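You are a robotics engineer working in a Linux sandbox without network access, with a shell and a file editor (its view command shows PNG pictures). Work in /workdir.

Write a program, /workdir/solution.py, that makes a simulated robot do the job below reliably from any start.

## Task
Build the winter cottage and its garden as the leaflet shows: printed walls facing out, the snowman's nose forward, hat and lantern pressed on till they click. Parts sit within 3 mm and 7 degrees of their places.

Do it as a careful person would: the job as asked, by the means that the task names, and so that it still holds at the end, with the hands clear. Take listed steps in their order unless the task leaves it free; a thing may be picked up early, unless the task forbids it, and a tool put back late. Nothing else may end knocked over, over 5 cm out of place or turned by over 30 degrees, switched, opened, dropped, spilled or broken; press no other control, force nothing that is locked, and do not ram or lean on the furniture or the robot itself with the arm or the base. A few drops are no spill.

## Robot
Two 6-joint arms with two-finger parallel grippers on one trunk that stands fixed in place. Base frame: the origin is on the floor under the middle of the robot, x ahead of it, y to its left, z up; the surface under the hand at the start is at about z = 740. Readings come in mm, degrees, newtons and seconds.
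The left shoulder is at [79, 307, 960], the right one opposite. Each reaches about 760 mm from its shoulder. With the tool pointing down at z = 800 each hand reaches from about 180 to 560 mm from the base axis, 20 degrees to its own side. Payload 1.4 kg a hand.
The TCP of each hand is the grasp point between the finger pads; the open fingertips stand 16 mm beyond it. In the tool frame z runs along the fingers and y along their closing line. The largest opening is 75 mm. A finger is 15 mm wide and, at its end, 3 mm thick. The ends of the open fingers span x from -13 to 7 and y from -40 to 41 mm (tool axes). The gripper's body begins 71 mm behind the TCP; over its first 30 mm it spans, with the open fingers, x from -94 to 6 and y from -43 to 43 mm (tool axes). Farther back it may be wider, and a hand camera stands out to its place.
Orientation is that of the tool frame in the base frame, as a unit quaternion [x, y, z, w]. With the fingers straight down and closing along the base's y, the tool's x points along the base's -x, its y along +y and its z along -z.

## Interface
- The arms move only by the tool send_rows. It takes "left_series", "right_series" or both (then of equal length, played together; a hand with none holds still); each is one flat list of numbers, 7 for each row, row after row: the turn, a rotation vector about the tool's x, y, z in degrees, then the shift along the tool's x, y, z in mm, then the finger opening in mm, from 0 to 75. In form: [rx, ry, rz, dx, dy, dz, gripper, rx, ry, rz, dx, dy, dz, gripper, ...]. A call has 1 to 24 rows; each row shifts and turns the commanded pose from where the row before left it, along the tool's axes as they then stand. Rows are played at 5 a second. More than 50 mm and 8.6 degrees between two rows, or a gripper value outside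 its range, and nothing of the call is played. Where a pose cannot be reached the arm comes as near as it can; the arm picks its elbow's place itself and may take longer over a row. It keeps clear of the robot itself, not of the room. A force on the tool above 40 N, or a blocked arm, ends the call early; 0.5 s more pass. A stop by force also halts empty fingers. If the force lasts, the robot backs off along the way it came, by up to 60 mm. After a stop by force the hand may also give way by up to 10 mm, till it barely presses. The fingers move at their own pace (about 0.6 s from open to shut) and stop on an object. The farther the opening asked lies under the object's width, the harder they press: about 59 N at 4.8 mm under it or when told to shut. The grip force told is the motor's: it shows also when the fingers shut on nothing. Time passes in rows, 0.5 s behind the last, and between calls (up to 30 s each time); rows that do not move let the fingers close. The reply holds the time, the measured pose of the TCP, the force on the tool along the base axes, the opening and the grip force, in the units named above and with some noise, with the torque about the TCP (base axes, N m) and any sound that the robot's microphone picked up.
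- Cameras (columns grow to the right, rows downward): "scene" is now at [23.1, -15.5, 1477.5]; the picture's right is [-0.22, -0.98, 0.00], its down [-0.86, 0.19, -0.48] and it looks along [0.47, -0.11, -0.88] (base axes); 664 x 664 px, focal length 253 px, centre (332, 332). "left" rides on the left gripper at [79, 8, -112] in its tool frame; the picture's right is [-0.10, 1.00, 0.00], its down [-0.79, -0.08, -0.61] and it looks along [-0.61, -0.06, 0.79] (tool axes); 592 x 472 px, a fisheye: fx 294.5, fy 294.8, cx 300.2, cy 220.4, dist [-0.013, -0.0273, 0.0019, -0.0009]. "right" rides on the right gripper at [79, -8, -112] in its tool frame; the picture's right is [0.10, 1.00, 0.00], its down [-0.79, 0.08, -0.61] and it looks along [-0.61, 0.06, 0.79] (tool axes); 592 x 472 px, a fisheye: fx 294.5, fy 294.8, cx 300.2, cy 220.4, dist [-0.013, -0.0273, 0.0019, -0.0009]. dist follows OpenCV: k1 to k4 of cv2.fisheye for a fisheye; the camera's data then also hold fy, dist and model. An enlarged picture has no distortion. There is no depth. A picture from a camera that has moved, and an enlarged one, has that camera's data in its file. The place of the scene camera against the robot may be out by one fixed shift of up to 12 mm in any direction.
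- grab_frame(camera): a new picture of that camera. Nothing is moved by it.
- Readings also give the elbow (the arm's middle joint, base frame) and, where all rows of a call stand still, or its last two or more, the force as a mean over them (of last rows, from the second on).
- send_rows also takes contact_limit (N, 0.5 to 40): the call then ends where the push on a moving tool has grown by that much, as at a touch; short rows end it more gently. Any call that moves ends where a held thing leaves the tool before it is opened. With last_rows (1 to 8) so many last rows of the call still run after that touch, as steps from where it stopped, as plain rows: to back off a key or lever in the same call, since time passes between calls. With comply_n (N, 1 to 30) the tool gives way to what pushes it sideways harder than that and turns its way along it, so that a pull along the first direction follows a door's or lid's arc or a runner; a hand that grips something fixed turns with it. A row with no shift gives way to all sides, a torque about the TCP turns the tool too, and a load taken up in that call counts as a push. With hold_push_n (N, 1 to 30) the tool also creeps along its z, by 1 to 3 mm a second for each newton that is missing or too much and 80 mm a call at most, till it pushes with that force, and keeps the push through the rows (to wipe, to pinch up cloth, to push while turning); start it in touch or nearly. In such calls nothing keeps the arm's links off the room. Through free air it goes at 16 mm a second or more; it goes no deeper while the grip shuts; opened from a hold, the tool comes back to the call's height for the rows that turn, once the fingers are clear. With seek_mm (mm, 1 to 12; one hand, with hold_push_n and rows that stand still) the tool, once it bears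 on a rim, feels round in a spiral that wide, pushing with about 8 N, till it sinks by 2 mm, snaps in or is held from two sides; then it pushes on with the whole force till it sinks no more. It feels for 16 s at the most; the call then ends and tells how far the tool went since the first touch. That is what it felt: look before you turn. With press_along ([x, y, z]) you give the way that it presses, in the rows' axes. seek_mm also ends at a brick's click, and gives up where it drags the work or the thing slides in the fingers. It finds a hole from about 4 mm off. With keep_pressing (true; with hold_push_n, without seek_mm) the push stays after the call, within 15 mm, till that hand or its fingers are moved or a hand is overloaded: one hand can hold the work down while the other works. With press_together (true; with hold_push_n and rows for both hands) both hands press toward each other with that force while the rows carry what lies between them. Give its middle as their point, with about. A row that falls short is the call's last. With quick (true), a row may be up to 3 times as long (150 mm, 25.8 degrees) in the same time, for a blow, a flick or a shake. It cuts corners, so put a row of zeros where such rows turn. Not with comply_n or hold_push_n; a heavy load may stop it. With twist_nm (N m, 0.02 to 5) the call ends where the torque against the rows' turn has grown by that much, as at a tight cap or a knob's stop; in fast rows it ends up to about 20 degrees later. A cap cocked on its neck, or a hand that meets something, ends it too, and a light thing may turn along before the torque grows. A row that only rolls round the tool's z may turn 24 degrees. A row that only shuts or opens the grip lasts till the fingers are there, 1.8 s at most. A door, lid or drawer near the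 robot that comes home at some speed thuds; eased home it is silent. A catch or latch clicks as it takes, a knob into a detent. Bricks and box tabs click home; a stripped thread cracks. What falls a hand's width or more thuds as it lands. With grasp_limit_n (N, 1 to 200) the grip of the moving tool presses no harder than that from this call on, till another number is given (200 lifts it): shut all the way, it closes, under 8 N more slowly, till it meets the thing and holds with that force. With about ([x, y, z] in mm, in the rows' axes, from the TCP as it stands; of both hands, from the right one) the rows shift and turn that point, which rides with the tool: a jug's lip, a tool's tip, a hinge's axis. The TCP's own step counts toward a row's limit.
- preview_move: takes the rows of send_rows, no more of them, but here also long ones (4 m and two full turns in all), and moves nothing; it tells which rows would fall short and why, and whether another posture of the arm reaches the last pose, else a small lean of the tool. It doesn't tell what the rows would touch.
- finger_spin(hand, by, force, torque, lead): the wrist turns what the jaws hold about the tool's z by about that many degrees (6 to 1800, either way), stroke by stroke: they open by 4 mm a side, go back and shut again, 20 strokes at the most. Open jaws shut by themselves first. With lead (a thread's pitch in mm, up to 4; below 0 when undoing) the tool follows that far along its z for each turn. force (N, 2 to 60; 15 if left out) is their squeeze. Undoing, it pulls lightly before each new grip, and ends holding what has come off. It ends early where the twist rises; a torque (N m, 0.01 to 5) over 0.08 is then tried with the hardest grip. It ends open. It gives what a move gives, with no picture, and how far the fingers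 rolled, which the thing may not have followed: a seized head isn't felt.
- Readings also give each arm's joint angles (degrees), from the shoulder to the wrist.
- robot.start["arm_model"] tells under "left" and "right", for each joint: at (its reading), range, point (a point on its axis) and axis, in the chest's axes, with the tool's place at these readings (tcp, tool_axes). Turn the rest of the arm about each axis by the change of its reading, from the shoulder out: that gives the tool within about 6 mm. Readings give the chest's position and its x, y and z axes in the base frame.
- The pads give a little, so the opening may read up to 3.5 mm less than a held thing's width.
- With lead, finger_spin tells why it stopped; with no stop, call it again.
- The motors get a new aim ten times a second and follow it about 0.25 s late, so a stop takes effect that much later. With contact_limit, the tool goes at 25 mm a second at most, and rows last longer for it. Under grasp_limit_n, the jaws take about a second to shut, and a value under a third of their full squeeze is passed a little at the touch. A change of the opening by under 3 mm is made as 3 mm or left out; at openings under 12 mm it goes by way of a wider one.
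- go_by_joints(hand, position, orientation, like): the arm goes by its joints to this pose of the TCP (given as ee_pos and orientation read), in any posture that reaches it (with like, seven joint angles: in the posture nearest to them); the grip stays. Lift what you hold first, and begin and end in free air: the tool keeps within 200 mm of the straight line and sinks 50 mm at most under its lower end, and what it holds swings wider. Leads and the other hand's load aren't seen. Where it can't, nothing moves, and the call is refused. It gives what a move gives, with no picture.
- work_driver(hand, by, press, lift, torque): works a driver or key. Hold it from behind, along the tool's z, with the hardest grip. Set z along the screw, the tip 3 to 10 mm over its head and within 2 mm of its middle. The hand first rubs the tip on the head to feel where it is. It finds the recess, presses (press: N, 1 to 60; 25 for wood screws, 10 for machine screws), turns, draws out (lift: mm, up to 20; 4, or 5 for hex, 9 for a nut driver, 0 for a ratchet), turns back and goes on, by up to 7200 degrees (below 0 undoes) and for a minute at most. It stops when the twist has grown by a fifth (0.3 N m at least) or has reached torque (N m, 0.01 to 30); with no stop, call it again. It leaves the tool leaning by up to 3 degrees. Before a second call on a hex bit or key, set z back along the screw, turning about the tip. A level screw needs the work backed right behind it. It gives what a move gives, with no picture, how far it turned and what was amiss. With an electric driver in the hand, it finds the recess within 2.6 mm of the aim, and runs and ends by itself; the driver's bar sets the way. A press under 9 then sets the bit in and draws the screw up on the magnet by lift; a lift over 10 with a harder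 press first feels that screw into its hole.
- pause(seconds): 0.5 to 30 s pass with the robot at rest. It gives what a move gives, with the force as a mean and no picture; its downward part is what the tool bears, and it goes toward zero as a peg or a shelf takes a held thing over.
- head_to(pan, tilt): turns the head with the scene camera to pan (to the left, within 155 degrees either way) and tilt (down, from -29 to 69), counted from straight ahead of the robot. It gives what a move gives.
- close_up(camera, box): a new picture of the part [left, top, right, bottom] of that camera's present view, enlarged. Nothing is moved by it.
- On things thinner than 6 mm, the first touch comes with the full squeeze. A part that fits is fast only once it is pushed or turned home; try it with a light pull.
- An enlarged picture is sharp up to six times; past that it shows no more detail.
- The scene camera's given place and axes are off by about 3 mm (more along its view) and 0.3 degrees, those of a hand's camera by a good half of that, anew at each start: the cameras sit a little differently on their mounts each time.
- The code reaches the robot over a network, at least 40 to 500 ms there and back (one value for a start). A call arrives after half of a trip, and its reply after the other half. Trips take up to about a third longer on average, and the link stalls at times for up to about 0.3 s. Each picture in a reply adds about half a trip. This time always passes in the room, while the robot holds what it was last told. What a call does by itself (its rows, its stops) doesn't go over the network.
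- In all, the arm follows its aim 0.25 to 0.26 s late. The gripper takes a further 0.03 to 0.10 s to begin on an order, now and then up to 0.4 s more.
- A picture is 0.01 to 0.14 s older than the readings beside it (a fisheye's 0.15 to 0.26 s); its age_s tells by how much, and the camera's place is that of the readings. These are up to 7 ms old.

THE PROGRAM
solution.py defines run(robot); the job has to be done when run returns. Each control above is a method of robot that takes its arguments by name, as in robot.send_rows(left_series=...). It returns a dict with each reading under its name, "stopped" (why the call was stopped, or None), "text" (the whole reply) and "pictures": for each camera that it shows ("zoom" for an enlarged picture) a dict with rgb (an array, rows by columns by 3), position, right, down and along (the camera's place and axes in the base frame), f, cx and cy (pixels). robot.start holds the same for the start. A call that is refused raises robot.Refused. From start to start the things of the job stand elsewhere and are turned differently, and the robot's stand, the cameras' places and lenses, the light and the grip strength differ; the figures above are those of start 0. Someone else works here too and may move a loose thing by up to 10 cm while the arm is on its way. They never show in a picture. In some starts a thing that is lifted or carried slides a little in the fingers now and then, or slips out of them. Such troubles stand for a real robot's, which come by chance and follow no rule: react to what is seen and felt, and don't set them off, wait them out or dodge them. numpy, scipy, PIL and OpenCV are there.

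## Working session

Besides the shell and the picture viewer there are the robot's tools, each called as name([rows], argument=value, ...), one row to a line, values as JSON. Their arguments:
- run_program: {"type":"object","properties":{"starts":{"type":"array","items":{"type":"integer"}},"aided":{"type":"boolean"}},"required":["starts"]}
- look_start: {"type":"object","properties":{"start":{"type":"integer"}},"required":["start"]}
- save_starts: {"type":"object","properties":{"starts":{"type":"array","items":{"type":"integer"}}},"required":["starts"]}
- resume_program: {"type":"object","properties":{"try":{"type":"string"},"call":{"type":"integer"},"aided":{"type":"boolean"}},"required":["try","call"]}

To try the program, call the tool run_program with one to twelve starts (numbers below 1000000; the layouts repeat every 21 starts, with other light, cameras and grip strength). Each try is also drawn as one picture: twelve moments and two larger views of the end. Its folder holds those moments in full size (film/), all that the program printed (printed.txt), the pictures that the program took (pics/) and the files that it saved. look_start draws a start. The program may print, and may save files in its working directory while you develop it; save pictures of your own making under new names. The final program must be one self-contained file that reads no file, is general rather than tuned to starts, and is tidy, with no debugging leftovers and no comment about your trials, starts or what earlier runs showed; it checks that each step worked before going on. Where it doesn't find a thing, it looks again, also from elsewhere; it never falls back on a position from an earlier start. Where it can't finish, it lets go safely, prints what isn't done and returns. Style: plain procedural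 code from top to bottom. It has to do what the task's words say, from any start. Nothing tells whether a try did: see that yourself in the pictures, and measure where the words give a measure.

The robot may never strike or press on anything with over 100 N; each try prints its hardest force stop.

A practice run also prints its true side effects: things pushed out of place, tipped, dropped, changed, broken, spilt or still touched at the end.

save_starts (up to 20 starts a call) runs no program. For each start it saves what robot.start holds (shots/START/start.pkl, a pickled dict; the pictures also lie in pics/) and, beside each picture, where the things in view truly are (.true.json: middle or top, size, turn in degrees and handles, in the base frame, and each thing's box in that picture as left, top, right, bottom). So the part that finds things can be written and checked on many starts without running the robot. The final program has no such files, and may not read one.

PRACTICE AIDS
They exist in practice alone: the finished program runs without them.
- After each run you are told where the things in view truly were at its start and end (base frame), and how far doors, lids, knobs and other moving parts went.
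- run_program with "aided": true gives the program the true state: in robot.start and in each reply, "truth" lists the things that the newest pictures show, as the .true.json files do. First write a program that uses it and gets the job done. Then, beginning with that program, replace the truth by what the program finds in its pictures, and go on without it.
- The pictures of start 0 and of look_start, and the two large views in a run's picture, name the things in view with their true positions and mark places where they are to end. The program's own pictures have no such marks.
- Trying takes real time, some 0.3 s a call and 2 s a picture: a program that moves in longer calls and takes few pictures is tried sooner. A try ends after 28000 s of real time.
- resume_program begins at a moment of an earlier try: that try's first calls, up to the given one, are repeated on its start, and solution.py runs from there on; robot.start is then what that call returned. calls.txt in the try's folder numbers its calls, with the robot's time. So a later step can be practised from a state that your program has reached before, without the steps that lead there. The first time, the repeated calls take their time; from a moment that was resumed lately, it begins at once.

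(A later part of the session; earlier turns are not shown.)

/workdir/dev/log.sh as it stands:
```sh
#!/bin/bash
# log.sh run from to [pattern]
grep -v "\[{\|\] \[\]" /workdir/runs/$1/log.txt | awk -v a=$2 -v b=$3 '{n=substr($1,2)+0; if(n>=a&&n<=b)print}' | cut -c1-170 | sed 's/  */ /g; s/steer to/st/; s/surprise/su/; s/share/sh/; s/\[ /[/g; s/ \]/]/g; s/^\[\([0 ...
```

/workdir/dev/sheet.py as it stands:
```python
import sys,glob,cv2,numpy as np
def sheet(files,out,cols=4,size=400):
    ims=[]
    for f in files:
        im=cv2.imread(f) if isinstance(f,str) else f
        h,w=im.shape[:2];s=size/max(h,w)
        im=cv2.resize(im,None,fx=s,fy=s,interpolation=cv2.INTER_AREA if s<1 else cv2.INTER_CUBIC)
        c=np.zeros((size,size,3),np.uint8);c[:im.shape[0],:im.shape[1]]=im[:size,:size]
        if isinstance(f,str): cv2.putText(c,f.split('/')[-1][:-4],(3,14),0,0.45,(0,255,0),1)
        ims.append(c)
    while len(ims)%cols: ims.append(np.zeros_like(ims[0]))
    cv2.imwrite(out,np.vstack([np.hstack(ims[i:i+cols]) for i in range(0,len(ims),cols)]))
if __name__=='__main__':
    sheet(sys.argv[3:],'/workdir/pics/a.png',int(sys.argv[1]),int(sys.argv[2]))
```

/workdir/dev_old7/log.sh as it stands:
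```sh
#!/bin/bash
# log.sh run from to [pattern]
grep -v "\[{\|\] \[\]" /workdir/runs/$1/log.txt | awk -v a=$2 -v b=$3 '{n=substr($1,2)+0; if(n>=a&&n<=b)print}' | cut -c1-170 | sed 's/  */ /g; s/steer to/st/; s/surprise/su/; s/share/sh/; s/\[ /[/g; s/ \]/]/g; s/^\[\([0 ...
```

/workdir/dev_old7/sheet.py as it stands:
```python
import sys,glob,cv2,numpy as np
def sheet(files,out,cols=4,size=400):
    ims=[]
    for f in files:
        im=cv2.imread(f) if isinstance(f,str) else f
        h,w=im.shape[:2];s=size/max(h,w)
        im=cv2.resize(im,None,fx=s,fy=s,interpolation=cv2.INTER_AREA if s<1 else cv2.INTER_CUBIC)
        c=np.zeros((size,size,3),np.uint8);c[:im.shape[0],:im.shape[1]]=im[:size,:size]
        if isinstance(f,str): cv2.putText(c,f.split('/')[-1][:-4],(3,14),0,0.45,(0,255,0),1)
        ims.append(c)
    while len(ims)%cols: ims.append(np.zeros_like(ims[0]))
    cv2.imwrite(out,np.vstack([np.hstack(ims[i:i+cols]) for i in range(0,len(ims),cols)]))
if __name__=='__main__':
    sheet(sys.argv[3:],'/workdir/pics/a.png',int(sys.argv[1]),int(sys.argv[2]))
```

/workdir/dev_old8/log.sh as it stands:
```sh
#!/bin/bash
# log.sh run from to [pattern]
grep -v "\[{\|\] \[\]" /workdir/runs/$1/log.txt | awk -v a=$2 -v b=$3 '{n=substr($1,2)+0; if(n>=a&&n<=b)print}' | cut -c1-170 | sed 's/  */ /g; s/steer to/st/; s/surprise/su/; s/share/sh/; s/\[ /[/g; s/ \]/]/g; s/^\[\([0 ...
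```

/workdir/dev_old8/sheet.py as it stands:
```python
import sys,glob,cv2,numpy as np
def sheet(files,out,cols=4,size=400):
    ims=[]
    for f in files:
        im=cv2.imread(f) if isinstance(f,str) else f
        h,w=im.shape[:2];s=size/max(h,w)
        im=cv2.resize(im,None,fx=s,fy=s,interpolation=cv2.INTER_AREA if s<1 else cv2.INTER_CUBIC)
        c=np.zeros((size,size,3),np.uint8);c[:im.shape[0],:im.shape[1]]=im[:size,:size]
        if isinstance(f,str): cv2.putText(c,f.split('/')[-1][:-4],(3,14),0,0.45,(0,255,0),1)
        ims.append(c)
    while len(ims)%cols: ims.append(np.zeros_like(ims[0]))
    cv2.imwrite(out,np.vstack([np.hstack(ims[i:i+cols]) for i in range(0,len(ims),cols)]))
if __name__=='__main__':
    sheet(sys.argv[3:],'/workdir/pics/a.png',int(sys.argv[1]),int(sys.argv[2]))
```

run_program(starts=[109,111,112,115,117,118,119,120,121,122,126,127])

```text
start 109: the program ran to its end; ended at 1281 s after 659 calls; force stops 0; side effects: none; picture: runs/033_start109/film.png
truly, at the start (base frame, mm): snowy garden base middle [370.0, -60.0, 749.0], turned -90.0 degrees; door gable middle [455.0, 272.0, 800.0], turned -92.0 degrees; window gable middle [495.0, 271.0, 800.0], turned -92.0 degrees; side wall middle [376.0, 275.0, 780.0], turned -92.0 degrees; side wall middle [416.0, 273.0, 780.0], turned -92.0 degrees; picket fence middle [372.0, 171.0, 767.0], turned -92.0 degrees; picket fence middle [412.0, 169.0, 767.0], turned -92.0 degrees; picket fence middle [452.0, 168.0, 767.0], turned -92.0 degrees; picket fence middle [492.0, 167.0, 767.0], turned -92.0 degrees; cottage roof middle [232.0, 149.0, 778.0], turned -81.0 degrees; battery tea light middle [266.0, 292.0, 758.0], turned -69.0 degrees; green paper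 tree middle [236.0, -373.0, 788.0], turned -154.0 degrees; teal paper tree middle [501.0, -462.0, 779.0], turned 179.0 degrees; gold paper tree middle [532.0, -319.0, 770.0], turned -9.0 degrees; snowman body middle [508.0, -36.0, 772.0], turned -48.0 degrees; snowman head middle [228.0, -173.0, 749.0], turned 86.0 degrees
truly, at the end (base frame, mm): snowy garden base middle [370.0, -60.0, 749.0], turned -90.0 degrees; door gable middle [371.0, -60.0, 802.0], turned -90.0 degrees; window gable middle [440.0, -60.0, 802.0], turned 90.0 degrees; side wall middle [405.0, -98.0, 782.0], turned 0.0 degrees; side wall middle [405.0, -21.0, 782.0], turned 180.0 degrees; picket fence middle [372.0, 171.0, 767.0], turned -92.0 degrees; picket fence middle [412.0, 169.0, 767.0], turned -92.0 degrees; picket fence middle [452.0, 168.0, 767.0], turned -92.0 degrees; picket fence middle [492.0, 167.0, 767.0], turned -92.0 degrees; cottage roof middle [405.0, -60.0, 844.0], turned -90.0 degrees; green paper tree middle [426.0, 34.0, 796.0], turned -96.0 degrees; teal paper tree middle [426.0, -154.0, 787.0], turned -161.0 degrees; gold paper tree middle [354.0, 17.0, 778.0], turned 70.0 degrees; snowman body middle [336.0, -130.0, 780.0], turned -98.0 degrees; snowman head middle [333.0, -130.0, 797.0], turned -91.0 degrees; lamp post middle [333.0, -22.0, 783.0], turned -155.0 degrees
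not done: gate post 1, gate post 2, fence 1, fence 2, fence 3, fence 4

start 111: the program ran to its end; ended at 2285 s after 1021 calls; force stops 0; side effects: none; picture: runs/033_start111/film.png
truly, at the start (base frame, mm): snowy garden base middle [530.0, 119.0, 749.0], turned 3.0 degrees; door gable middle [579.0, 398.0, 800.0], turned -95.0 degrees; window gable middle [619.0, 395.0, 800.0], turned -95.0 degrees; side wall middle [499.0, 405.0, 780.0], turned -95.0 degrees; side wall middle [539.0, 402.0, 780.0], turned -95.0 degrees; picket fence middle [490.0, 301.0, 767.0], turned -95.0 degrees; picket fence middle [530.0, 298.0, 767.0], turned -95.0 degrees; picket fence middle [570.0, 295.0, 767.0], turned -95.0 degrees; picket fence middle [610.0, 291.0, 767.0], turned -95.0 degrees; cottage roof middle [360.0, 315.0, 778.0], turned -97.0 degrees; battery tea light middle [321.0, -50.0, 758.0], turned -132.0 degrees; green paper tree middle [627.0, -24.0, 788.0], turned 143.0 degrees; teal paper tree middle [565.0, -35.0, 779.0], turned -124.0 degrees; gold paper tree middle [393.0, -215.0, 770.0], turned 81.0 degrees; snowman body middle [337.0, 137.0, 772.0], turned 143.0 degrees; snowman head middle [408.0, -154.0, 749.0], turned -124.0 degrees
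truly, at the end (base frame, mm): snowy garden base middle [494.0, 120.0, 749.0], turned 10.0 degrees; door gable middle [494.0, 120.0, 802.0], turned 10.0 degrees; side wall middle [450.0, 147.0, 782.0], turned -80.0 degrees; picket fence middle [615.0, 106.0, 769.0], turned 100.0 degrees; picket fence middle [385.0, 66.0, 769.0], turned 100.0 degrees; picket fence middle [574.0, 56.0, 769.0], turned 10.0 degrees; picket fence middle [440.0, 33.0, 769.0], turned -170.0 degrees; cottage roof middle [488.0, 156.0, 844.0], turned -170.0 degrees; green paper tree middle [392.0, 158.0, 796.0], turned -177.0 degrees; teal paper tree middle [577.0, 191.0, 787.0], turned -164.0 degrees; gold paper tree middle [420.0, 90.0, 778.0], turned 101.0 degrees; snowman body middle [569.0, 98.0, 780.0], turned 155.0 degrees; snowman head middle [570.0, 94.0, 797.0], turned 10.0 degrees; lamp post middle [464.0, 76.0, 783.0], turned -78.0 degrees; gate post middle [484.0, 41.0, 775.0], turned -80.0 degrees; gate post middle [530.0, 48.0, 775.0], turned -80.0 degrees
not done: lantern

start 112: the program ran to its end; ended at 1616 s after 831 calls; force stops 0; side effects: none; picture: runs/033_start112/film.png
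truly, at the start (base frame, mm): snowy garden base middle [368.0, -23.0, 749.0], turned -93.0 degrees; door gable middle [442.0, 301.0, 800.0], turned -98.0 degrees; window gable middle [482.0, 296.0, 800.0], turned -98.0 degrees; side wall middle [363.0, 312.0, 780.0], turned -98.0 degrees; side wall middle [402.0, 307.0, 780.0], turned -98.0 degrees; picket fence middle [349.0, 209.0, 767.0], turned -98.0 degrees; picket fence middle [388.0, 204.0, 767.0], turned -98.0 degrees; picket fence middle [428.0, 198.0, 767.0], turned -98.0 degrees; picket fence middle [467.0, 193.0, 767.0], turned -98.0 degrees; cottage roof middle [219.0, 223.0, 778.0], turned -64.0 degrees; battery tea light middle [190.0, 113.0, 758.0], turned -1.0 degrees; green paper tree middle [198.0, -282.0, 788.0], turned 138.0 degrees; teal paper tree middle [502.0, -103.0, 779.0], turned 121.0 degrees; gold paper tree middle [275.0, -295.0, 770.0], turned -4.0 degrees; snowman body middle [507.0, -432.0, 772.0], turned -106.0 degrees; snowman head middle [220.0, -223.0, 749.0], turned 74.0 degrees
truly, at the end (base frame, mm): snowy garden base middle [368.0, -23.0, 749.0], turned -93.0 degrees; door gable middle [368.0, -23.0, 802.0], turned -93.0 degrees; side wall middle [405.0, 14.0, 782.0], turned 177.0 degrees; picket fence middle [327.0, -138.0, 769.0], turned -3.0 degrees; picket fence middle [340.0, 96.0, 769.0], turned -3.0 degrees; picket fence middle [288.0, -86.0, 769.0], turned -93.0 degrees; picket fence middle [295.0, 49.0, 769.0], turned -93.0 degrees; cottage roof middle [402.0, -24.0, 844.0], turned -93.0 degrees; green paper tree middle [429.0, 67.0, 796.0], turned -106.0 degrees; teal paper tree middle [418.0, -120.0, 787.0], turned 98.0 degrees; gold paper tree middle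 [357.0, 56.0, 778.0], turned 143.0 degrees; snowman body middle [330.0, -91.0, 780.0], turned -17.0 degrees; snowman head middle [327.0, -91.0, 797.0], turned -92.0 degrees; lamp post middle [332.0, 17.0, 783.0], turned 51.0 degrees; gate post middle [293.0, 4.0, 775.0], turned -3.0 degrees; gate post middle [290.0, -42.0, 775.0], turned -4.0 degrees
every part was seen in its place

start 115: the program ran to its end; ended at 1871 s after 904 calls; force stops 0; side effects: none; picture: runs/033_start115/film.png
truly, at the start (base frame, mm): snowy garden base middle [370.0, -60.0, 749.0], turned -90.0 degrees; door gable middle [432.0, 262.0, 800.0], turned -92.0 degrees; window gable middle [472.0, 261.0, 800.0], turned -92.0 degrees; side wall middle [352.0, 266.0, 780.0], turned -92.0 degrees; side wall middle [392.0, 264.0, 780.0], turned -92.0 degrees; picket fence middle [348.0, 162.0, 767.0], turned -92.0 degrees; picket fence middle [388.0, 160.0, 767.0], turned -92.0 degrees; picket fence middle [428.0, 159.0, 767.0], turned -92.0 degrees; picket fence middle [468.0, 157.0, 767.0], turned -92.0 degrees; cottage roof middle [223.0, 216.0, 778.0], turned 3.0 degrees; battery tea light middle [218.0, 92.0, 758.0], turned -95.0 degrees; green paper tree middle [498.0, -92.0, 788.0], turned -55.0 degrees; teal paper tree middle [577.0, -372.0, 779.0], turned -124.0 degrees; gold paper tree middle [201.0, -234.0, 770.0], turned 105.0 degrees; snowman body middle [372.0, -461.0, 772.0], turned 102.0 degrees; snowman head middle [289.0, 115.0, 749.0], turned 142.0 degrees
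truly, at the end (base frame, mm): snowy garden base middle [370.0, -60.0, 749.0], turned -90.0 degrees; door gable middle [367.0, -60.0, 802.0], turned -90.0 degrees; window gable middle [439.0, -60.0, 802.0], turned 90.0 degrees; side wall middle [405.0, -21.0, 782.0], turned -180.0 degrees; picket fence middle [348.0, 162.0, 767.0], turned -92.0 degrees; picket fence middle [388.0, 160.0, 767.0], turned -92.0 degrees; picket fence middle [428.0, 159.0, 767.0], turned -92.0 degrees; picket fence middle [468.0, 157.0, 767.0], turned -92.0 degrees; cottage roof middle [405.0, -60.0, 845.0], turned 90.0 degrees; green paper tree middle [426.0, 34.0, 796.0], turned -33.0 degrees; teal paper tree middle [425.0, -154.0, 787.0], turned -103.0 degrees; gold paper tree middle [354.0, 18.0, 778.0], turned -145.0 degrees; snowman body middle [336.0, -129.0, 780.0], turned -176.0 degrees; snowman head middle [333.0, -129.0, 797.0], turned -89.0 degrees; lamp post middle [332.0, -22.0, 783.0], turned -53.0 degrees; gate post middle [347.0, -276.0, 772.0], turned -85.0 degrees
not done: lantern, gate post 1, gate post 2, fence 1, fence 2, fence 3, fence 4

start 117: the program ran to its end; ended at 1756 s after 818 calls; force stops 0; side effects: none; picture: runs/033_start117/film.png
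truly, at the start (base frame, mm): snowy garden base middle [475.0, -145.0, 749.0], turned -87.0 degrees; door gable middle [523.0, 171.0, 800.0], turned -89.0 degrees; window gable middle [563.0, 172.0, 800.0], turned -89.0 degrees; side wall middle [443.0, 170.0, 780.0], turned -89.0 degrees; side wall middle [483.0, 170.0, 780.0], turned -89.0 degrees; picket fence middle [445.0, 66.0, 767.0], turned -89.0 degrees; picket fence middle [485.0, 66.0, 767.0], turned -89.0 degrees; picket fence middle [525.0, 67.0, 767.0], turned -89.0 degrees; picket fence middle [565.0, 68.0, 767.0], turned -89.0 degrees; cottage roof middle [327.0, 119.0, 778.0], turned -118.0 degrees; battery tea light middle [271.0, -36.0, 758.0], turned 167.0 degrees; green paper tree middle [612.0, -340.0, 788.0], turned -116.0 degrees; teal paper tree middle [365.0, -347.0, 779.0], turned 107.0 degrees; gold paper tree middle [309.0, -276.0, 770.0], turned -118.0 degrees; snowman body middle [713.0, -483.0, 772.0], turned -114.0 degrees; snowman head middle [612.0, -200.0, 749.0], turned 154.0 degrees
truly, at the end (base frame, mm): snowy garden base middle [475.0, -145.0, 749.0], turned -87.0 degrees; door gable middle [476.0, -145.0, 802.0], turned -87.0 degrees; window gable middle [544.0, -141.0, 802.0], turned 93.0 degrees; side wall middle [512.0, -182.0, 782.0], turned 3.0 degrees; side wall middle [508.0, -105.0, 782.0], turned -177.0 degrees; picket fence middle [447.0, -263.0, 769.0], turned -177.0 degrees; picket fence middle [434.0, -30.0, 769.0], turned 3.0 degrees; picket fence middle [402.0, -217.0, 769.0], turned -87.0 degrees; picket fence middle [395.0, -81.0, 769.0], turned -87.0 degrees; cottage roof middle [510.0, -143.0, 845.0], turned 93.0 degrees; green paper tree middle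 [525.0, -49.0, 796.0], turned -112.0 degrees; teal paper tree middle [535.0, -236.0, 787.0], turned 120.0 degrees; gold paper tree middle [454.0, -68.0, 778.0], turned 5.0 degrees; snowman body middle [445.0, -216.0, 780.0], turned -81.0 degrees; snowman head middle [441.0, -216.0, 797.0], turned -87.0 degrees; lamp post middle [435.0, -109.0, 783.0], turned -2.0 degrees
every part was seen in its place

start 118: the program ran to its end; ended at 1515 s after 727 calls; force stops 0; side effects: none; picture: runs/033_start118/film.png
truly, at the start (base frame, mm): snowy garden base middle [470.0, -60.0, 749.0], turned -90.0 degrees; door gable middle [518.0, 258.0, 800.0], turned -90.0 degrees; window gable middle [558.0, 258.0, 800.0], turned -90.0 degrees; side wall middle [438.0, 258.0, 780.0], turned -90.0 degrees; side wall middle [478.0, 258.0, 780.0], turned -90.0 degrees; picket fence middle [438.0, 154.0, 767.0], turned -90.0 degrees; picket fence middle [478.0, 154.0, 767.0], turned -90.0 degrees; picket fence middle [518.0, 154.0, 767.0], turned -90.0 degrees; picket fence middle [558.0, 154.0, 767.0], turned -90.0 degrees; cottage roof middle [301.0, 184.0, 778.0], turned -18.0 degrees; battery tea light middle [330.0, 13.0, 758.0], turned -85.0 degrees; green paper tree middle [594.0, -191.0, 788.0], turned 3.0 degrees; teal paper tree middle [693.0, -326.0, 779.0], turned 136.0 degrees; gold paper tree middle [320.0, -208.0, 770.0], turned 3.0 degrees; snowman body middle [712.0, -447.0, 772.0], turned -165.0 degrees; snowman head middle [358.0, -353.0, 749.0], turned 156.0 degrees
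truly, at the end (base frame, mm): snowy garden base middle [470.0, -60.0, 749.0], turned -90.0 degrees; door gable middle [470.0, -60.0, 802.0], turned -90.0 degrees; window gable middle [540.0, -60.0, 802.0], turned 90.0 degrees; side wall middle [505.0, -21.0, 782.0], turned -180.0 degrees; picket fence middle [436.0, -177.0, 769.0], turned 0.0 degrees; picket fence middle [436.0, 57.0, 769.0], turned 0.0 degrees; picket fence middle [394.0, -128.0, 769.0], turned -90.0 degrees; picket fence middle [394.0, 8.0, 769.0], turned -90.0 degrees; cottage roof middle [503.0, -60.0, 845.0], turned -90.0 degrees; green paper tree middle [526.0, 34.0, 796.0], turned 2.0 degrees; teal paper tree middle [526.0, -154.0, 787.0], turned 155.0 degrees; gold paper tree middle [454.0, 18.0, 778.0], turned -7.0 degrees; snowman body middle [436.0, -130.0, 780.0], turned -115.0 degrees; snowman head middle [433.0, -130.0, 797.0], turned -91.0 degrees; lamp post middle [433.0, -22.0, 783.0], turned -34.0 degrees; gate post middle [394.0, -37.0, 775.0], turned -90.0 degrees
every part was seen in its place

start 119: the program ran to its end; ended at 1626 s after 837 calls; force stops 0; side effects: none; picture: runs/033_start119/film.png
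truly, at the start (base frame, mm): snowy garden base middle [520.0, -110.0, 749.0], turned -90.0 degrees; door gable middle [592.0, 200.0, 800.0], turned -91.0 degrees; window gable middle [632.0, 200.0, 800.0], turned -91.0 degrees; side wall middle [512.0, 201.0, 780.0], turned -91.0 degrees; side wall middle [552.0, 201.0, 780.0], turned -91.0 degrees; picket fence middle [511.0, 97.0, 767.0], turned -91.0 degrees; picket fence middle [551.0, 97.0, 767.0], turned -91.0 degrees; picket fence middle [591.0, 96.0, 767.0], turned -91.0 degrees; picket fence middle [631.0, 96.0, 767.0], turned -91.0 degrees; cottage roof middle [405.0, 135.0, 778.0], turned -106.0 degrees; battery tea light middle [352.0, -49.0, 758.0], turned -152.0 degrees; green paper tree middle [638.0, -484.0, 788.0], turned -162.0 degrees; teal paper tree middle [340.0, -201.0, 779.0], turned 171.0 degrees; gold paper tree middle [691.0, -415.0, 770.0], turned -135.0 degrees; snowman body middle [455.0, -428.0, 772.0], turned 177.0 degrees; snowman head middle [360.0, -138.0, 749.0], turned 61.0 degrees
truly, at the end (base frame, mm): snowy garden base middle [495.0, -110.0, 749.0], turned -90.0 degrees; door gable middle [495.0, -110.0, 802.0], turned -90.0 degrees; window gable middle [564.0, -110.0, 802.0], turned 90.0 degrees; side wall middle [530.0, -148.0, 782.0], turned 0.0 degrees; side wall middle [529.0, -71.0, 782.0], turned 180.0 degrees; picket fence middle [460.0, -226.0, 769.0], turned 0.0 degrees; picket fence middle [461.0, 7.0, 769.0], turned 0.0 degrees; picket fence middle [419.0, -177.0, 769.0], turned -90.0 degrees; picket fence middle [419.0, -42.0, 769.0], turned -90.0 degrees; cottage roof middle [528.0, -110.0, 844.0], turned -90.0 degrees; green paper tree middle [551.0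, -16.0, 796.0], turned -152.0 degrees; teal paper tree middle [550.0, -204.0, 787.0], turned 151.0 degrees; gold paper tree middle [478.0, -31.0, 778.0], turned -165.0 degrees; snowman body middle [460.0, -179.0, 780.0], turned 177.0 degrees; snowman head middle [457.0, -179.0, 797.0], turned -90.0 degrees; lamp post middle [457.0, -72.0, 783.0], turned 139.0 degrees
every part was seen in its place

start 120: the program ran to its end; ended at 1898 s after 908 calls; force stops 0; side effects: none; picture: runs/033_start120/film.png
truly, at the start (base frame, mm): snowy garden base middle [489.0, -45.0, 749.0], turned -92.0 degrees; door gable middle [511.0, 255.0, 800.0], turned -88.0 degrees; window gable middle [551.0, 256.0, 800.0], turned -88.0 degrees; side wall middle [431.0, 253.0, 780.0], turned -88.0 degrees; side wall middle [471.0, 254.0, 780.0], turned -88.0 degrees; picket fence middle [434.0, 149.0, 767.0], turned -88.0 degrees; picket fence middle [474.0, 150.0, 767.0], turned -88.0 degrees; picket fence middle [514.0, 151.0, 767.0], turned -88.0 degrees; picket fence middle [554.0, 152.0, 767.0], turned -88.0 degrees; cottage roof middle [332.0, 194.0, 778.0], turned -66.0 degrees; battery tea light middle [296.0, -11.0, 758.0], turned 107.0 degrees; green paper tree middle [346.0, -323.0, 788.0], turned 42.0 degrees; teal paper tree middle [360.0, -245.0, 779.0], turned -71.0 degrees; gold paper tree middle [563.0, -472.0, 770.0], turned 128.0 degrees; snowman body middle [675.0, -349.0, 772.0], turned 51.0 degrees; snowman head middle [267.0, 49.0, 749.0], turned 136.0 degrees
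truly, at the end (base frame, mm): snowy garden base middle [489.0, -45.0, 749.0], turned -92.0 degrees; door gable middle [486.0, -46.0, 802.0], turned -92.0 degrees; side wall middle [525.0, -8.0, 782.0], turned 178.0 degrees; picket fence middle [451.0, -161.0, 769.0], turned -2.0 degrees; picket fence middle [459.0, 73.0, 769.0], turned -2.0 degrees; picket fence middle [411.0, -111.0, 769.0], turned -92.0 degrees; picket fence middle [415.0, 25.0, 769.0], turned -92.0 degrees; cottage roof middle [522.0, -47.0, 845.0], turned -92.0 degrees; green paper tree middle [548.0, 46.0, 796.0], turned 50.0 degrees; teal paper tree middle [541.0, -142.0, 787.0], turned -72.0 degrees; gold paper tree middle [667.0, -422.0, 749.0], turned 47.0 degrees; snowman body middle [453.0, -114.0, 780.0], turned 79.0 degrees; snowman head middle [450.0, -113.0, 797.0], turned -88.0 degrees; lamp post middle [452.0, -5.0, 783.0], turned 51.0 degrees; gate post middle [414.0, -20.0, 775.0], turned -92.0 degrees; gate post middle [412.0, -66.0, 775.0], turned -2.0 degrees
not done: gold tree

start 121: the program ran to its end; ended at 1540 s after 789 calls; force stops 0; side effects: none; picture: runs/033_start121/film.png
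truly, at the start (base frame, mm): snowy garden base middle [438.0, 4.0, 749.0], turned -91.0 degrees; door gable middle [522.0, 303.0, 800.0], turned -91.0 degrees; window gable middle [562.0, 302.0, 800.0], turned -91.0 degrees; side wall middle [442.0, 305.0, 780.0], turned -91.0 degrees; side wall middle [482.0, 304.0, 780.0], turned -91.0 degrees; picket fence middle [440.0, 201.0, 767.0], turned -91.0 degrees; picket fence middle [480.0, 200.0, 767.0], turned -91.0 degrees; picket fence middle [520.0, 199.0, 767.0], turned -91.0 degrees; picket fence middle [560.0, 198.0, 767.0], turned -91.0 degrees; cottage roof middle [323.0, 234.0, 778.0], turned -118.0 degrees; battery tea light middle [285.0, -152.0, 758.0], turned -152.0 degrees; green paper tree middle [271.0, -224.0, 788.0], turned -51.0 degrees; teal paper tree middle [550.0, -265.0, 784.0], turned -90.0 degrees; gold paper tree middle [665.0, -260.0, 770.0], turned -63.0 degrees; snowman body middle [331.0, -225.0, 772.0], turned -135.0 degrees; snowman head middle [343.0, -317.0, 749.0], turned 57.0 degrees
truly, at the end (base frame, mm): snowy garden base middle [438.0, 3.0, 749.0], turned -91.0 degrees; door gable middle [438.0, 3.0, 802.0], turned -91.0 degrees; side wall middle [474.0, 41.0, 782.0], turned 179.0 degrees; picket fence middle [402.0, -113.0, 769.0], turned -1.0 degrees; picket fence middle [406.0, 121.0, 769.0], turned -1.0 degrees; picket fence middle [361.0, -63.0, 769.0], turned -91.0 degrees; picket fence middle [363.0, 73.0, 769.0], turned -91.0 degrees; cottage roof middle [473.0, 2.0, 844.0], turned -91.0 degrees; green paper tree middle [496.0, 96.0, 796.0], turned -5.0 degrees; teal paper tree middle [492.0, -92.0, 787.0], turned -102.0 degrees; gold paper tree middle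 [424.0, 81.0, 778.0], turned -94.0 degrees; snowman body middle [403.0, -66.0, 780.0], turned -114.0 degrees; snowman head middle [400.0, -66.0, 797.0], turned -89.0 degrees; lamp post middle [401.0, 43.0, 783.0], turned 152.0 degrees; gate post middle [362.0, 28.0, 775.0], turned -91.0 degrees; gate post middle [361.0, -18.0, 775.0], turned -2.0 degrees
every part was seen in its place

start 122: the program ran to its end; ended at 1772 s after 850 calls; force stops 0; side effects: none; picture: runs/033_start122/film.png
truly, at the start (base frame, mm): snowy garden base middle [497.0, -57.0, 749.0], turned -94.0 degrees; door gable middle [546.0, 263.0, 800.0], turned -94.0 degrees; window gable middle [585.0, 260.0, 800.0], turned -94.0 degrees; side wall middle [466.0, 269.0, 780.0], turned -94.0 degrees; side wall middle [506.0, 266.0, 780.0], turned -94.0 degrees; picket fence middle [458.0, 165.0, 767.0], turned -94.0 degrees; picket fence middle [498.0, 162.0, 767.0], turned -94.0 degrees; picket fence middle [538.0, 159.0, 767.0], turned -94.0 degrees; picket fence middle [578.0, 156.0, 767.0], turned -94.0 degrees; cottage roof middle [333.0, 142.0, 778.0], turned -87.0 degrees; battery tea light middle [312.0, 244.0, 758.0], turned 131.0 degrees; green paper tree middle [635.0, -456.0, 788.0], turned 63.0 degrees; teal paper tree middle [683.0, -304.0, 779.0], turned 13.0 degrees; gold paper tree middle [367.0, -413.0, 770.0], turned -18.0 degrees; snowman body middle [352.0, -191.0, 772.0], turned -147.0 degrees; snowman head middle [303.0, -84.0, 749.0], turned -112.0 degrees
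truly, at the end (base frame, mm): snowy garden base middle [474.0, -56.0, 749.0], turned -94.0 degrees; door gable middle [474.0, -56.0, 802.0], turned -94.0 degrees; side wall middle [511.0, -20.0, 782.0], turned 176.0 degrees; picket fence middle [433.0, -170.0, 769.0], turned 176.0 degrees; picket fence middle [448.0, 63.0, 769.0], turned -4.0 degrees; picket fence middle [394.0, -118.0, 769.0], turned -94.0 degrees; picket fence middle [403.0, 17.0, 769.0], turned -94.0 degrees; cottage roof middle [507.0, -58.0, 844.0], turned -94.0 degrees; green paper tree middle [537.0, 34.0, 796.0], turned 71.0 degrees; teal paper tree middle [523.0, -153.0, 787.0], turned 29.0 degrees; gold paper tree middle [463.0, 23.0, 778.0], turned -141.0 degrees; snowman body middle [436.0, -123.0, 780.0], turned -122.0 degrees; snowman head middle [432.0, -123.0, 797.0], turned -94.0 degrees; lamp post middle [439.0, -15.0, 783.0], turned -24.0 degrees; gate post middle [400.0, -28.0, 775.0], turned -94.0 degrees; gate post middle [397.0, -74.0, 775.0], turned -4.0 degrees
every part was seen in its place

start 126: the program ran to its end; ended at 30 s after 36 calls; force stops 0; side effects: none; picture: runs/033_start126/film.png
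truly, at the start (base frame, mm): snowy garden base middle [529.0, -127.0, 749.0], turned -89.0 degrees; door gable middle [563.0, 191.0, 800.0], turned -91.0 degrees; window gable middle [603.0, 190.0, 800.0], turned -91.0 degrees; side wall middle [483.0, 193.0, 780.0], turned -91.0 degrees; side wall middle [523.0, 192.0, 780.0], turned -91.0 degrees; picket fence middle [481.0, 89.0, 767.0], turned -91.0 degrees; picket fence middle [521.0, 88.0, 767.0], turned -91.0 degrees; picket fence middle [561.0, 87.0, 767.0], turned -91.0 degrees; picket fence middle [601.0, 86.0, 767.0], turned -91.0 degrees; cottage roof middle [365.0, 117.0, 778.0], turned 95.0 degrees; battery tea light middle [320.0, -8.0, 758.0], turned -101.0 degrees; green paper tree middle [394.0, -213.0, 788.0], turned -12.0 degrees; teal paper tree middle [349.0, -382.0, 779.0], turned 179.0 degrees; gold paper tree middle [389.0, -319.0, 770.0], turned 101.0 degrees; snowman body middle [571.0, -509.0, 772.0], turned -165.0 degrees; snowman head middle [369.0, -146.0, 749.0], turned 153.0 degrees
truly, at the end (base frame, mm): snowy garden base middle [529.0, -127.0, 749.0], turned -89.0 degrees; door gable middle [563.0, 191.0, 800.0], turned -91.0 degrees; window gable middle [603.0, 190.0, 800.0], turned -91.0 degrees; side wall middle [483.0, 193.0, 780.0], turned -91.0 degrees; side wall middle [523.0, 192.0, 780.0], turned -91.0 degrees; picket fence middle [481.0, 89.0, 767.0], turned -91.0 degrees; picket fence middle [521.0, 88.0, 767.0], turned -91.0 degrees; picket fence middle [561.0, 87.0, 767.0], turned -91.0 degrees; picket fence middle [601.0, 86.0, 767.0], turned -91.0 degrees; cottage roof middle [365.0, 117.0, 778.0], turned 95.0 degrees; battery tea light middle [320.0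, -8.0, 758.0], turned -101.0 degrees; green paper tree middle [394.0, -213.0, 788.0], turned -12.0 degrees; teal paper tree middle [349.0, -382.0, 779.0], turned 179.0 degrees; gold paper tree middle [389.0, -319.0, 770.0], turned 101.0 degrees; snowman body middle [571.0, -509.0, 772.0], turned -165.0 degrees; snowman head middle [369.0, -146.0, 749.0], turned 153.0 degrees
not done: anything, as the base, the rack and the holder weren't all found

start 127: the program ran to its end; ended at 1790 s after 848 calls; force stops 0; side effects: none; picture: runs/033_start127/film.png
truly, at the start (base frame, mm): snowy garden base middle [503.0, -128.0, 749.0], turned -87.0 degrees; door gable middle [568.0, 189.0, 800.0], turned -89.0 degrees; window gable middle [608.0, 189.0, 800.0], turned -89.0 degrees; side wall middle [488.0, 188.0, 780.0], turned -89.0 degrees; side wall middle [528.0, 188.0, 780.0], turned -89.0 degrees; picket fence middle [489.0, 84.0, 767.0], turned -89.0 degrees; picket fence middle [529.0, 84.0, 767.0], turned -89.0 degrees; picket fence middle [569.0, 85.0, 767.0], turned -89.0 degrees; picket fence middle [609.0, 85.0, 767.0], turned -89.0 degrees; cottage roof middle [381.0, 185.0, 778.0], turned 125.0 degrees; battery tea light middle [346.0, 5.0, 758.0], turned -36.0 degrees; green paper tree middle [655.0, -512.0, 788.0], turned -41.0 degrees; teal paper tree middle [663.0, -372.0, 779.0], turned 60.0 degrees; gold paper tree middle [444.0, -515.0, 770.0], turned 63.0 degrees; snowman body middle [655.0, -264.0, 772.0], turned 173.0 degrees; snowman head middle [367.0, -106.0, 749.0], turned -27.0 degrees
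truly, at the end (base frame, mm): snowy garden base middle [482.0, -128.0, 749.0], turned -88.0 degrees; door gable middle [483.0, -127.0, 802.0], turned -88.0 degrees; window gable middle [552.0, -124.0, 802.0], turned 92.0 degrees; side wall middle [519.0, -165.0, 782.0], turned 2.0 degrees; side wall middle [516.0, -88.0, 782.0], turned -178.0 degrees; picket fence middle [453.0, -246.0, 769.0], turned -177.0 degrees; picket fence middle [443.0, -12.0, 769.0], turned 2.0 degrees; picket fence middle [409.0, -199.0, 769.0], turned -87.0 degrees; picket fence middle [403.0, -63.0, 769.0], turned -87.0 degrees; cottage roof middle [516.0, -126.0, 844.0], turned 92.0 degrees; green paper tree middle [534.0, -32.0, 796.0], turned -28.0 degrees; teal paper tree middle [541.0, -220.0, 787.0], turned 82.0 degrees; gold paper tree middle [463.0, -50.0, 778.0], turned 175.0 degrees; snowman body middle [452.0, -199.0, 780.0], turned -165.0 degrees; snowman head middle [448.0, -199.0, 797.0], turned -87.0 degrees; lamp post middle [443.0, -91.0, 783.0], turned -35.0 degrees
every part was seen in its place
```

```bash
cd /workdir; dev/sum.sh 033 | cut -c1-420; cat runs/033_start126/log.txt
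```

```text
== 033_start109
 search@56
253 green tree: R2 MISSED@260 R3 MISSED@267 R4 MISSED@278 R6 MISSED@286 R8 SLID@336 in2(2.3)
562 gate post 1: R5 search@573 search@573 search@573 R6 search@585 search@585 search@585 R8 search@597 search@597 search@597 R12 search@609 search@609 search@609 FAIL
610 gate post 2: FAIL
611 fence 1: FAIL
612 fence 2: FAIL
613 fence 3: FAIL
614 fence 4: FAIL
615 review: FAIL FAIL FAIL FAIL FAIL FAIL
659 end: 1281
== 033_start111
71 door gable: L>None29 search@84 search@86 search@88 search@90 search@97 search@103 search@106 search@108 search@111 search@113 search@115 search@117 search@120 search@129 search@131 search@137 search@143 drag-rack L>base17 in2(1.0) L2 in0(0.6)
222 window gable: L>None18 drag-base L5 in1(0.3)
356 roof: BAD@373 ADJUST@373 L2 in0(-0.9)
560 lantern: search@569 search@571 search@573 search@579 search@581 search@583 search@585 search@593 search@595 search@598 search@600 search@603 search@606 search@608 search@615 search@617 search@619 FAIL
656 hat: L7 SLID@671 "snap" in3(-0.1)
883 review: search@914 search@916 search@918 search@920 search@922 search@925 search@929 search@935 search@938 search@941 search@948 search@956 search@962 search@972 search@974 search@981 search@988 FAIL
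1021 end: 2284
== 033_start112
 search@49 search@54 search@56 search@58 search@62 search@65 search@84 search@96
250 roof: BAD@260 ADJUST@260 L1 in0(-1.6)
385 snowman body: R2 search@398 R3 in0(-1.4)
451 lantern: R>None32 R8 SLID@495 STOPPED@514 "snap" in2(2.2)
658 fence 2: L1 in3(0.4)
831 end: 1616
== 033_start115
 search@58 search@61 search@63 search@71 search@77 search@84
172 side wall 1: L7 GAVE@233 in0(-2.0) L12 in0(-0.3)
465 lamp post: R6 MISSED@474 R8 GAVE@567 R6 SLID@611 SLID@618 in3(-2.5)
637 lantern: R>None34 STOPPED@646 "thud" LOST@648 search@658 search@676 search@688 search@690 search@698 search@700 search@704 search@707 search@710 search@719 search@722 search@724 search@727 search@730 search@737 search@744 search@751 FAIL
811 gate post 1: R1 search@823 search@823 search@823 R2 search@833 search@833 search@833 R4 search@845 search@845 search@845 R8 search@857 search@857 search@857 FAIL
858 gate post 2: FAIL
859 fence 1: FAIL
860 fence 2: FAIL
861 fence 3: FAIL
862 fence 4: FAIL
863 review: FAIL FAIL FAIL FAIL FAIL FAIL FAIL
904 end: 1871
== 033_start117
75 door gable: L>None12 drag-rack L9 in0(-0.0)
272 roof: BAD@278 ADJUST@278 R1 in0(-1.0)
818 end: 1756
== 033_start118
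226 roof: BAD@235 ADJUST@235 R2 in0(-1.1)
727 end: 1515
== 033_start119
93 door gable: L>None12 drag-rack L9 in0(-0.5)
150 window gable: drag-base L>base18 in0(0.1) R5 in0(0.4)
324 roof: BAD@330 ADJUST@330 BAD@351 ADJUST@351 R2 in0(-1.3)
699 fence 3: L8 SLID@715 in2(1.4)
837 end: 1626
== 033_start120
74 door gable: L4 in3(0.9)
319 green tree: R5 in2(-0.4)
387 gold tree: R6 STOPPED@396 "thud" LOST@398 search@407 search@426 search@435 search@440 search@450 search@453 search@455 search@460 search@469 search@472 search@483 search@491 search@497 search@500 search@504 search@510 search@512 FAIL
830 review: search@853 NOPLAN@860 FAIL
908 end: 1897
== 033_start121
210 roof: BAD@220 ADJUST@220 L2 L2 in0(-1.1)
262 green tree: L2 SLID@290 in1(-1.1)
497 hat: R2 "snap" in2(-1.8)
680 fence 4: L4 in2(0.4)
789 end: 1540
== 033_start122
74 door gable: drag-rack L7 in2(1.3)
137 window gable: drag-base L>base18 in0(0.0) R5 in0(0.8)
256 side wall 2: L10 GAVE@329 in0(0.7) R10 in0(0.6)
850 end: 1772
== 033_start126Traceback (most recent call last):
  File "<stdin>", line 4, in <module>
FileNotFoundError: [Errno 2] No such file or directory: '/workdir/runs/033_start126/log.txt'
cat: runs/033_start126/log.txt: No such file or directory
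```

```bash
cd /workdir; dev/log.sh 033_start109 562 590 | grep -v "inch " | cut -c1-150; ls runs/033_start109 | grep "fit_05[67]"; ls runs/033_start115 | grep "fit_08[12]"; ls runs/033_start126/pics | head -30; python3 dev/sheet.py 3 520 runs/033_start109/fit_05[67]*holder* runs/033_start115/fit_08[12]*holder*
```

```text
562 CHECKPOINT gate post 1 cpu 86 MB 238
562 plan gate post 1 right goal 4.9 [8. 14. 141. 6. 87. -8.]
564 fit holder sh 0.23 n 359 su 0.4 d [-0.4 0.2 -0.1] [0. 0. -0.2]
564 fit holder sh 0.22 n 358 su 0.5 d [-1.8 2. -0.] [0. 0. -1.2]
564 fit holder sh 0.22 n 358 su 0.8 d [-1.5 0.1 1.3] [-0.1 -0.4 -2.6]
573 search holder 0.23 [46.64 -43.85 0.]
573 search holder 0.19 [73.87 26.05 0.]
573 search holder 0.31 [94.52 9.39 -0.02]
573 plan gate post 1 right goal 6.0 [21. 22. 130. 31. 125. 96.]
576 fit holder sh 0.23 n 411 su 0.8 d [-1.4 -1.4 -0.1] [-0.1 0.1 -0.1]
576 fit holder sh 0.19 n 394 su 0.3 d [-1.4 -1.4 -0.1] [0. -0. -0.1]
576 fit holder sh 0.21 n 410 su 0.5 d [-1.9 0.7 0.8] [0. -0.1 -1.4]
585 search holder 0.23 [59.41 18.55 0.01]
585 search holder 0.21 [73.4 25.58 -0.]
585 search holder 0.29 [94.52 9.39 -0.02]
585 plan gate post 1 right goal 8.3 [5. 21. 128. 35. 70. -102.]
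588 fit holder sh 0.28 n 306 su 1.0 d [0.2 1.9 0.4] [0.1 -0.1 0.2]
588 fit holder sh 0.28 n 306 su 0.4 d [-0.1 2.6 0.] [0. 0. 0.6]
588 fit holder sh 0.27 n 306 su 0.4 d [-0. 2.2 0.5] [-0. 0.1 -0.1]
fit_0561_hat.jpg
fit_0564_holder.jpg
fit_0576_holder.jpg
fit_0810_hat.jpg
fit_0814_holder.jpg
fit_0825_holder.jpg
000_left.json
000_left.png
000_right.json
000_right.png
000_scene.json
000_scene.png
007_scene.json
007_scene.png
008_zoom.json
008_zoom.png
009_zoom.json
009_zoom.png
010_zoom.json
010_zoom.png
011_zoom.json
011_zoom.png
012_zoom.json
012_zoom.png
013_zoom.json
013_zoom.png
015_scene.json
015_scene.png
016_zoom.json
016_zoom.png
017_zoom.json
017_zoom.png
018_zoom.json
018_zoom.png
019_zoom.json
019_zoom.png
```

View /workdir/pics/a.png

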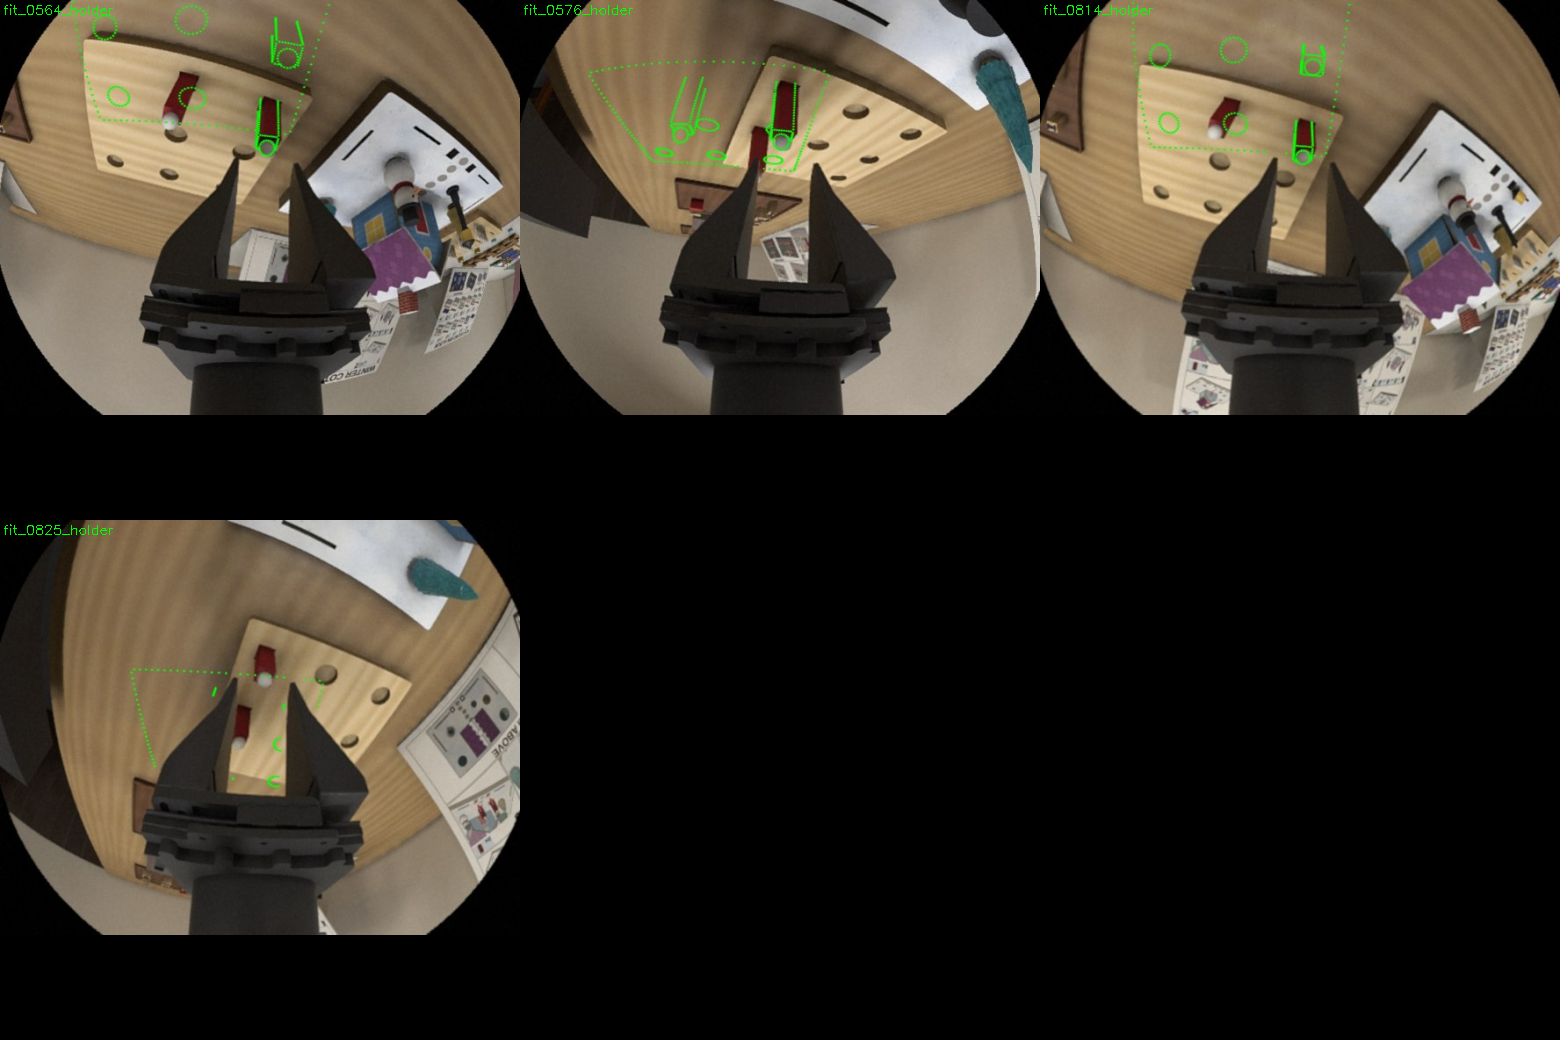

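```bash
cd /workdir; cat /tmp/sv.py; cat dev/find.py; grep -n "def likeness" -B22 -A28 dev/vis.py
```

```text
exec(open('/workdir/dev/lib.py').read())
def say(*a): pass
FORMS=kit_shapes()
import time
for i in map(int,sys.argv[1:]):
    t=time.time(); cell={'forms':FORMS}
    views=survey_views(i)
    scene_views=lambda c: views
    ok=survey(cell); tr=layout(i); out=[]
    for n in LOOSE:
        th=cell['things'][n]; w=n.replace(' tree',' paper tree'); c=[x for x in tr if w in x['name']]
        if th['T'] is None: out.append(n+':none'); continue
        d=min([np.linalg.norm((middle_of(th)-x['centre'])[:2]) for x in c] or [-1])
        if d>16 or (not th['sure'] and n!='snowman head'): out.append('%s:%.0f%s'%(n,d,'' if th['sure'] else '?'))
    print(i,ok,out,'%.0fs'%(time.time()-t),flush=True)


# ---------------------------------------------------------------- finding things by their colours

COLOURS = {  # log of red and of blue over green, and of brightness, against the table's wood; then their spreads
    "black": (-0.12, 0.23, -1.15, 0.09, 0.13, 0.6), "blue": (-0.4, 0.39, -0.45, 0.12, 0.11, 0.45),
    "gold": (0.04, -0.35, -0.29, 0.06, 0.11, 0.35), "green": (-0.38, -0.03, -0.72, 0.11, 0.11, 0.45),
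    "hole": (-0.06, 0.12, -0.8, 0.12, 0.16, 0.5), "orange": (0.35, -0.45, -0.2, 0.2, 0.2, 0.45),
    "purple": (0.35, 0.71, -0.53, 0.12, 0.15, 0.45),
    "red": (0.75, 0.2, -0.8, 0.22, 0.2, 0.6), "snow": (-0.18, 0.29, 0.62, 0.06, 0.07, 0.18),
    "teal": (-0.64, 0.24, -0.47, 0.14, 0.1, 0.45), "white": (-0.12, 0.2, 0.15, 0.08, 0.09, 0.55),
    "wood": (0, 0, -0.1, 0.06, 0.07, 0.4), "yellow": (0.07, -0.62, -0.2, 0.09, 0.2, 0.55)}
AREA = (150, 780, -580, 440)


def grid(x0, x1, y0, y1, step, z=0.0):
    x, y = np.meshgrid(np.arange(x0, x1 + 0.01, step), np.arange(y0, y1 + 0.01, step), indexing="ij")
    return np.stack([x, y, np.full(x.shape, float(z))], -1)


def wood_colour(view):
    uv = project(view, grid(220, 700, -480, 260, 5, TABLE))
    rgb = sample(view["rgb"], uv)[in_picture(view, uv)]
    wood = (rgb[:, 0] > 1.25 * rgb[:, 2]) & (rgb[:, 1] > 1.1 * rgb[:, 2]) & (rgb[:, 0] > rgb[:, 1]) & (rgb[:, 1] > 40)
    return np.median(rgb[wood], 0) if wood.sum() > 10 else np.array([148.0, 120, 88])


def likeness(view, points, materials):
    """How much the picture looks like the material at each point (0 to 1); points has two leading axes."""
    if "wood" not in view:
        view["wood"] = wood_colour(view)
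    uv = project(view, points)
    tone = np.log((sample(view["rgb"], uv) + 10) / (view["wood"] + 10))
    hue = np.stack([tone[..., 0] - tone[..., 1], tone[..., 2] - tone[..., 1], tone.mean(-1)], -1)
    colour = np.array([COLOURS[m] for m in materials])
    return in_picture(view, uv) / (1 + (((hue - colour[:, :3]) / colour[:, 3:]) ** 2).sum(-1) ** 2 / 16)


def colour_match(view, form, T, screens=(), shifts=np.zeros((1, 3))):
    """For each shift of the pose: how far the shape shows its colours, and how far they end at its outline."""
    rng = np.random.default_rng(0)
    eye = view["T"][:3, 3]
    local = apply(inv(T), eye)
    way = local - form["skin"][:, :3]
    way /= np.linalg.norm(way, axis=1, keepdims=True)
    facing = (way * form["skin"][:, 3:]).sum(1)
    picked = np.nonzero((form["materials"] != "") & (facing > rng.uniform(0.1, 0.9, len(facing))))[0]
    picked = np.hstack([rng.permutation(picked[form["materials"][picked] == material])[:200]
                        for material in np.unique(form["materials"])])
    picked = picked[~hidden(form["solids"], local, form["skin"][picked, :3], -0.4)]
    inner, way, materials = form["skin"][picked, :3], way[picked], form["materials"][picked]
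    aside = np.cross(way, rng.standard_normal(way.shape))
    rim = 2.5 + 0.06 * form["radius"]
    outer = inner + 2 * rim * aside / np.linalg.norm(aside, axis=1, keepdims=True)
    beside = ~hidden(form["solids"], local, outer - 300 * way, 0.5 * rim)
    inner, outer = apply(T, inner), apply(T, outer)
    seen = ~covered(screens, eye, inner) & in_picture(view, project(view, inner))
    if seen.sum() < max(6, 0.3 * len(seen)):
        return np.zeros(len(shifts))
    beside = rng.permutation(np.nonzero(beside & seen & ~covered(screens, eye, outer))[0])[:70]
    score, total = 0, 0
    for material in np.unique(materials[seen]):
        own = np.nonzero(seen & (materials == material))[0]
        weight = len(own) ** 0.3
        score = score + weight * likeness(view, inner[own[:60]] + shifts[:, None], [material]).mean(1)
        total += weight
    spill = likeness(view, outer[beside] + shifts[:, None], materials[beside]).mean(1) if len(beside) else 0.3
    return score / total * (1 - spill) * (0.6 + 0.4 * seen.mean())


def colour_spots(view, material, size, height, screens, count):
    """The places where a blob of this material and size shows best. height(points) is its level, or 0 to skip."""
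    step = max(2.0, size / 5)
    points = grid(*AREA, step)
    points[..., 2] = height(points)
    image = np.where(points[..., 2] > 0, likeness(view, points, [material]), 0).astype(np.float32)
    image = cv2.GaussianBlur(image, (0, 0), 0.3 * size / step) - 0.6 * cv2.GaussianBlur(image, (0, 0), size / step)
    peak = (image >= cv2.dilate(image, np.ones((2 * int(0.5 * size / step) + 1,) * 2))) & (image > 0.04)
    spots = points[peak][np.argsort(-image[peak])[:300]]
    return spots[~covered(screens, view["T"][:3, 3], spots)][:count]


def match_near(view, form, poses, reach, screens):
    """The best of these poses, each shifted by up to reach mm: (score, pose)."""
    shifts = grid(-reach, reach, -reach, reach, reach / 3).reshape(-1, 3)
    found = []
    for T in poses:
        scores = colour_match(view, form, T, screens, shifts)
        found.append((scores.max(), pose(None, shifts[scores.argmax()]) @ T))
    return max(found, key=lambda entry: entry[0])


def onto_spot(view, form, material, T, spot):
    """The pose T, shifted level till its patches of this material lie in the line of sight to the spot."""
    rows = form["skin"][form["materials"] == material]
    ray = spot - view["T"][:3, 3]
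    weights = np.maximum(-rows[:, 3:] @ T[:3, :3].T @ ray, 1e-3)
    middle = apply(T, np.average(rows[:, :3], 0, weights))
    return pose(None, spot + ray * (middle[2] - spot[2]) / ray[2] - middle) @ T


def fit_shape(views, form, T, cov, screens=(), search=True):
    return fit(views, lambda view, now: visible_marks(form, now, view["T"][:3, 3], screens), T,
               apply(T, form["centre"]), cov, search)


def heading(T):
    return np.degrees(np.arctan2(T[1, 0], T[0, 0]))


def find_board(view, form, material, size, anchor, z, yaws):
    """Finds a board, with what stands in it, by a blob of a material that lies at the anchor."""
    found = [(0.0, None)]
    for spot in colour_spots(view, material, size, lambda _: z + anchor[2], (), 5):
        poses = [pose(turn("z", yaw), spot) @ pose(None, -np.array(anchor, float)) for yaw in yaws]
        score, T = match_near(view, form, poses, 0.5 * size, ())
        found.append(match_near(view, form, [T @ pose(turn("z", a)) for a in (-6, -3, 0, 3, 6)], 0.15 * size, ()))
    return max(found, key=lambda entry: entry[0])
```

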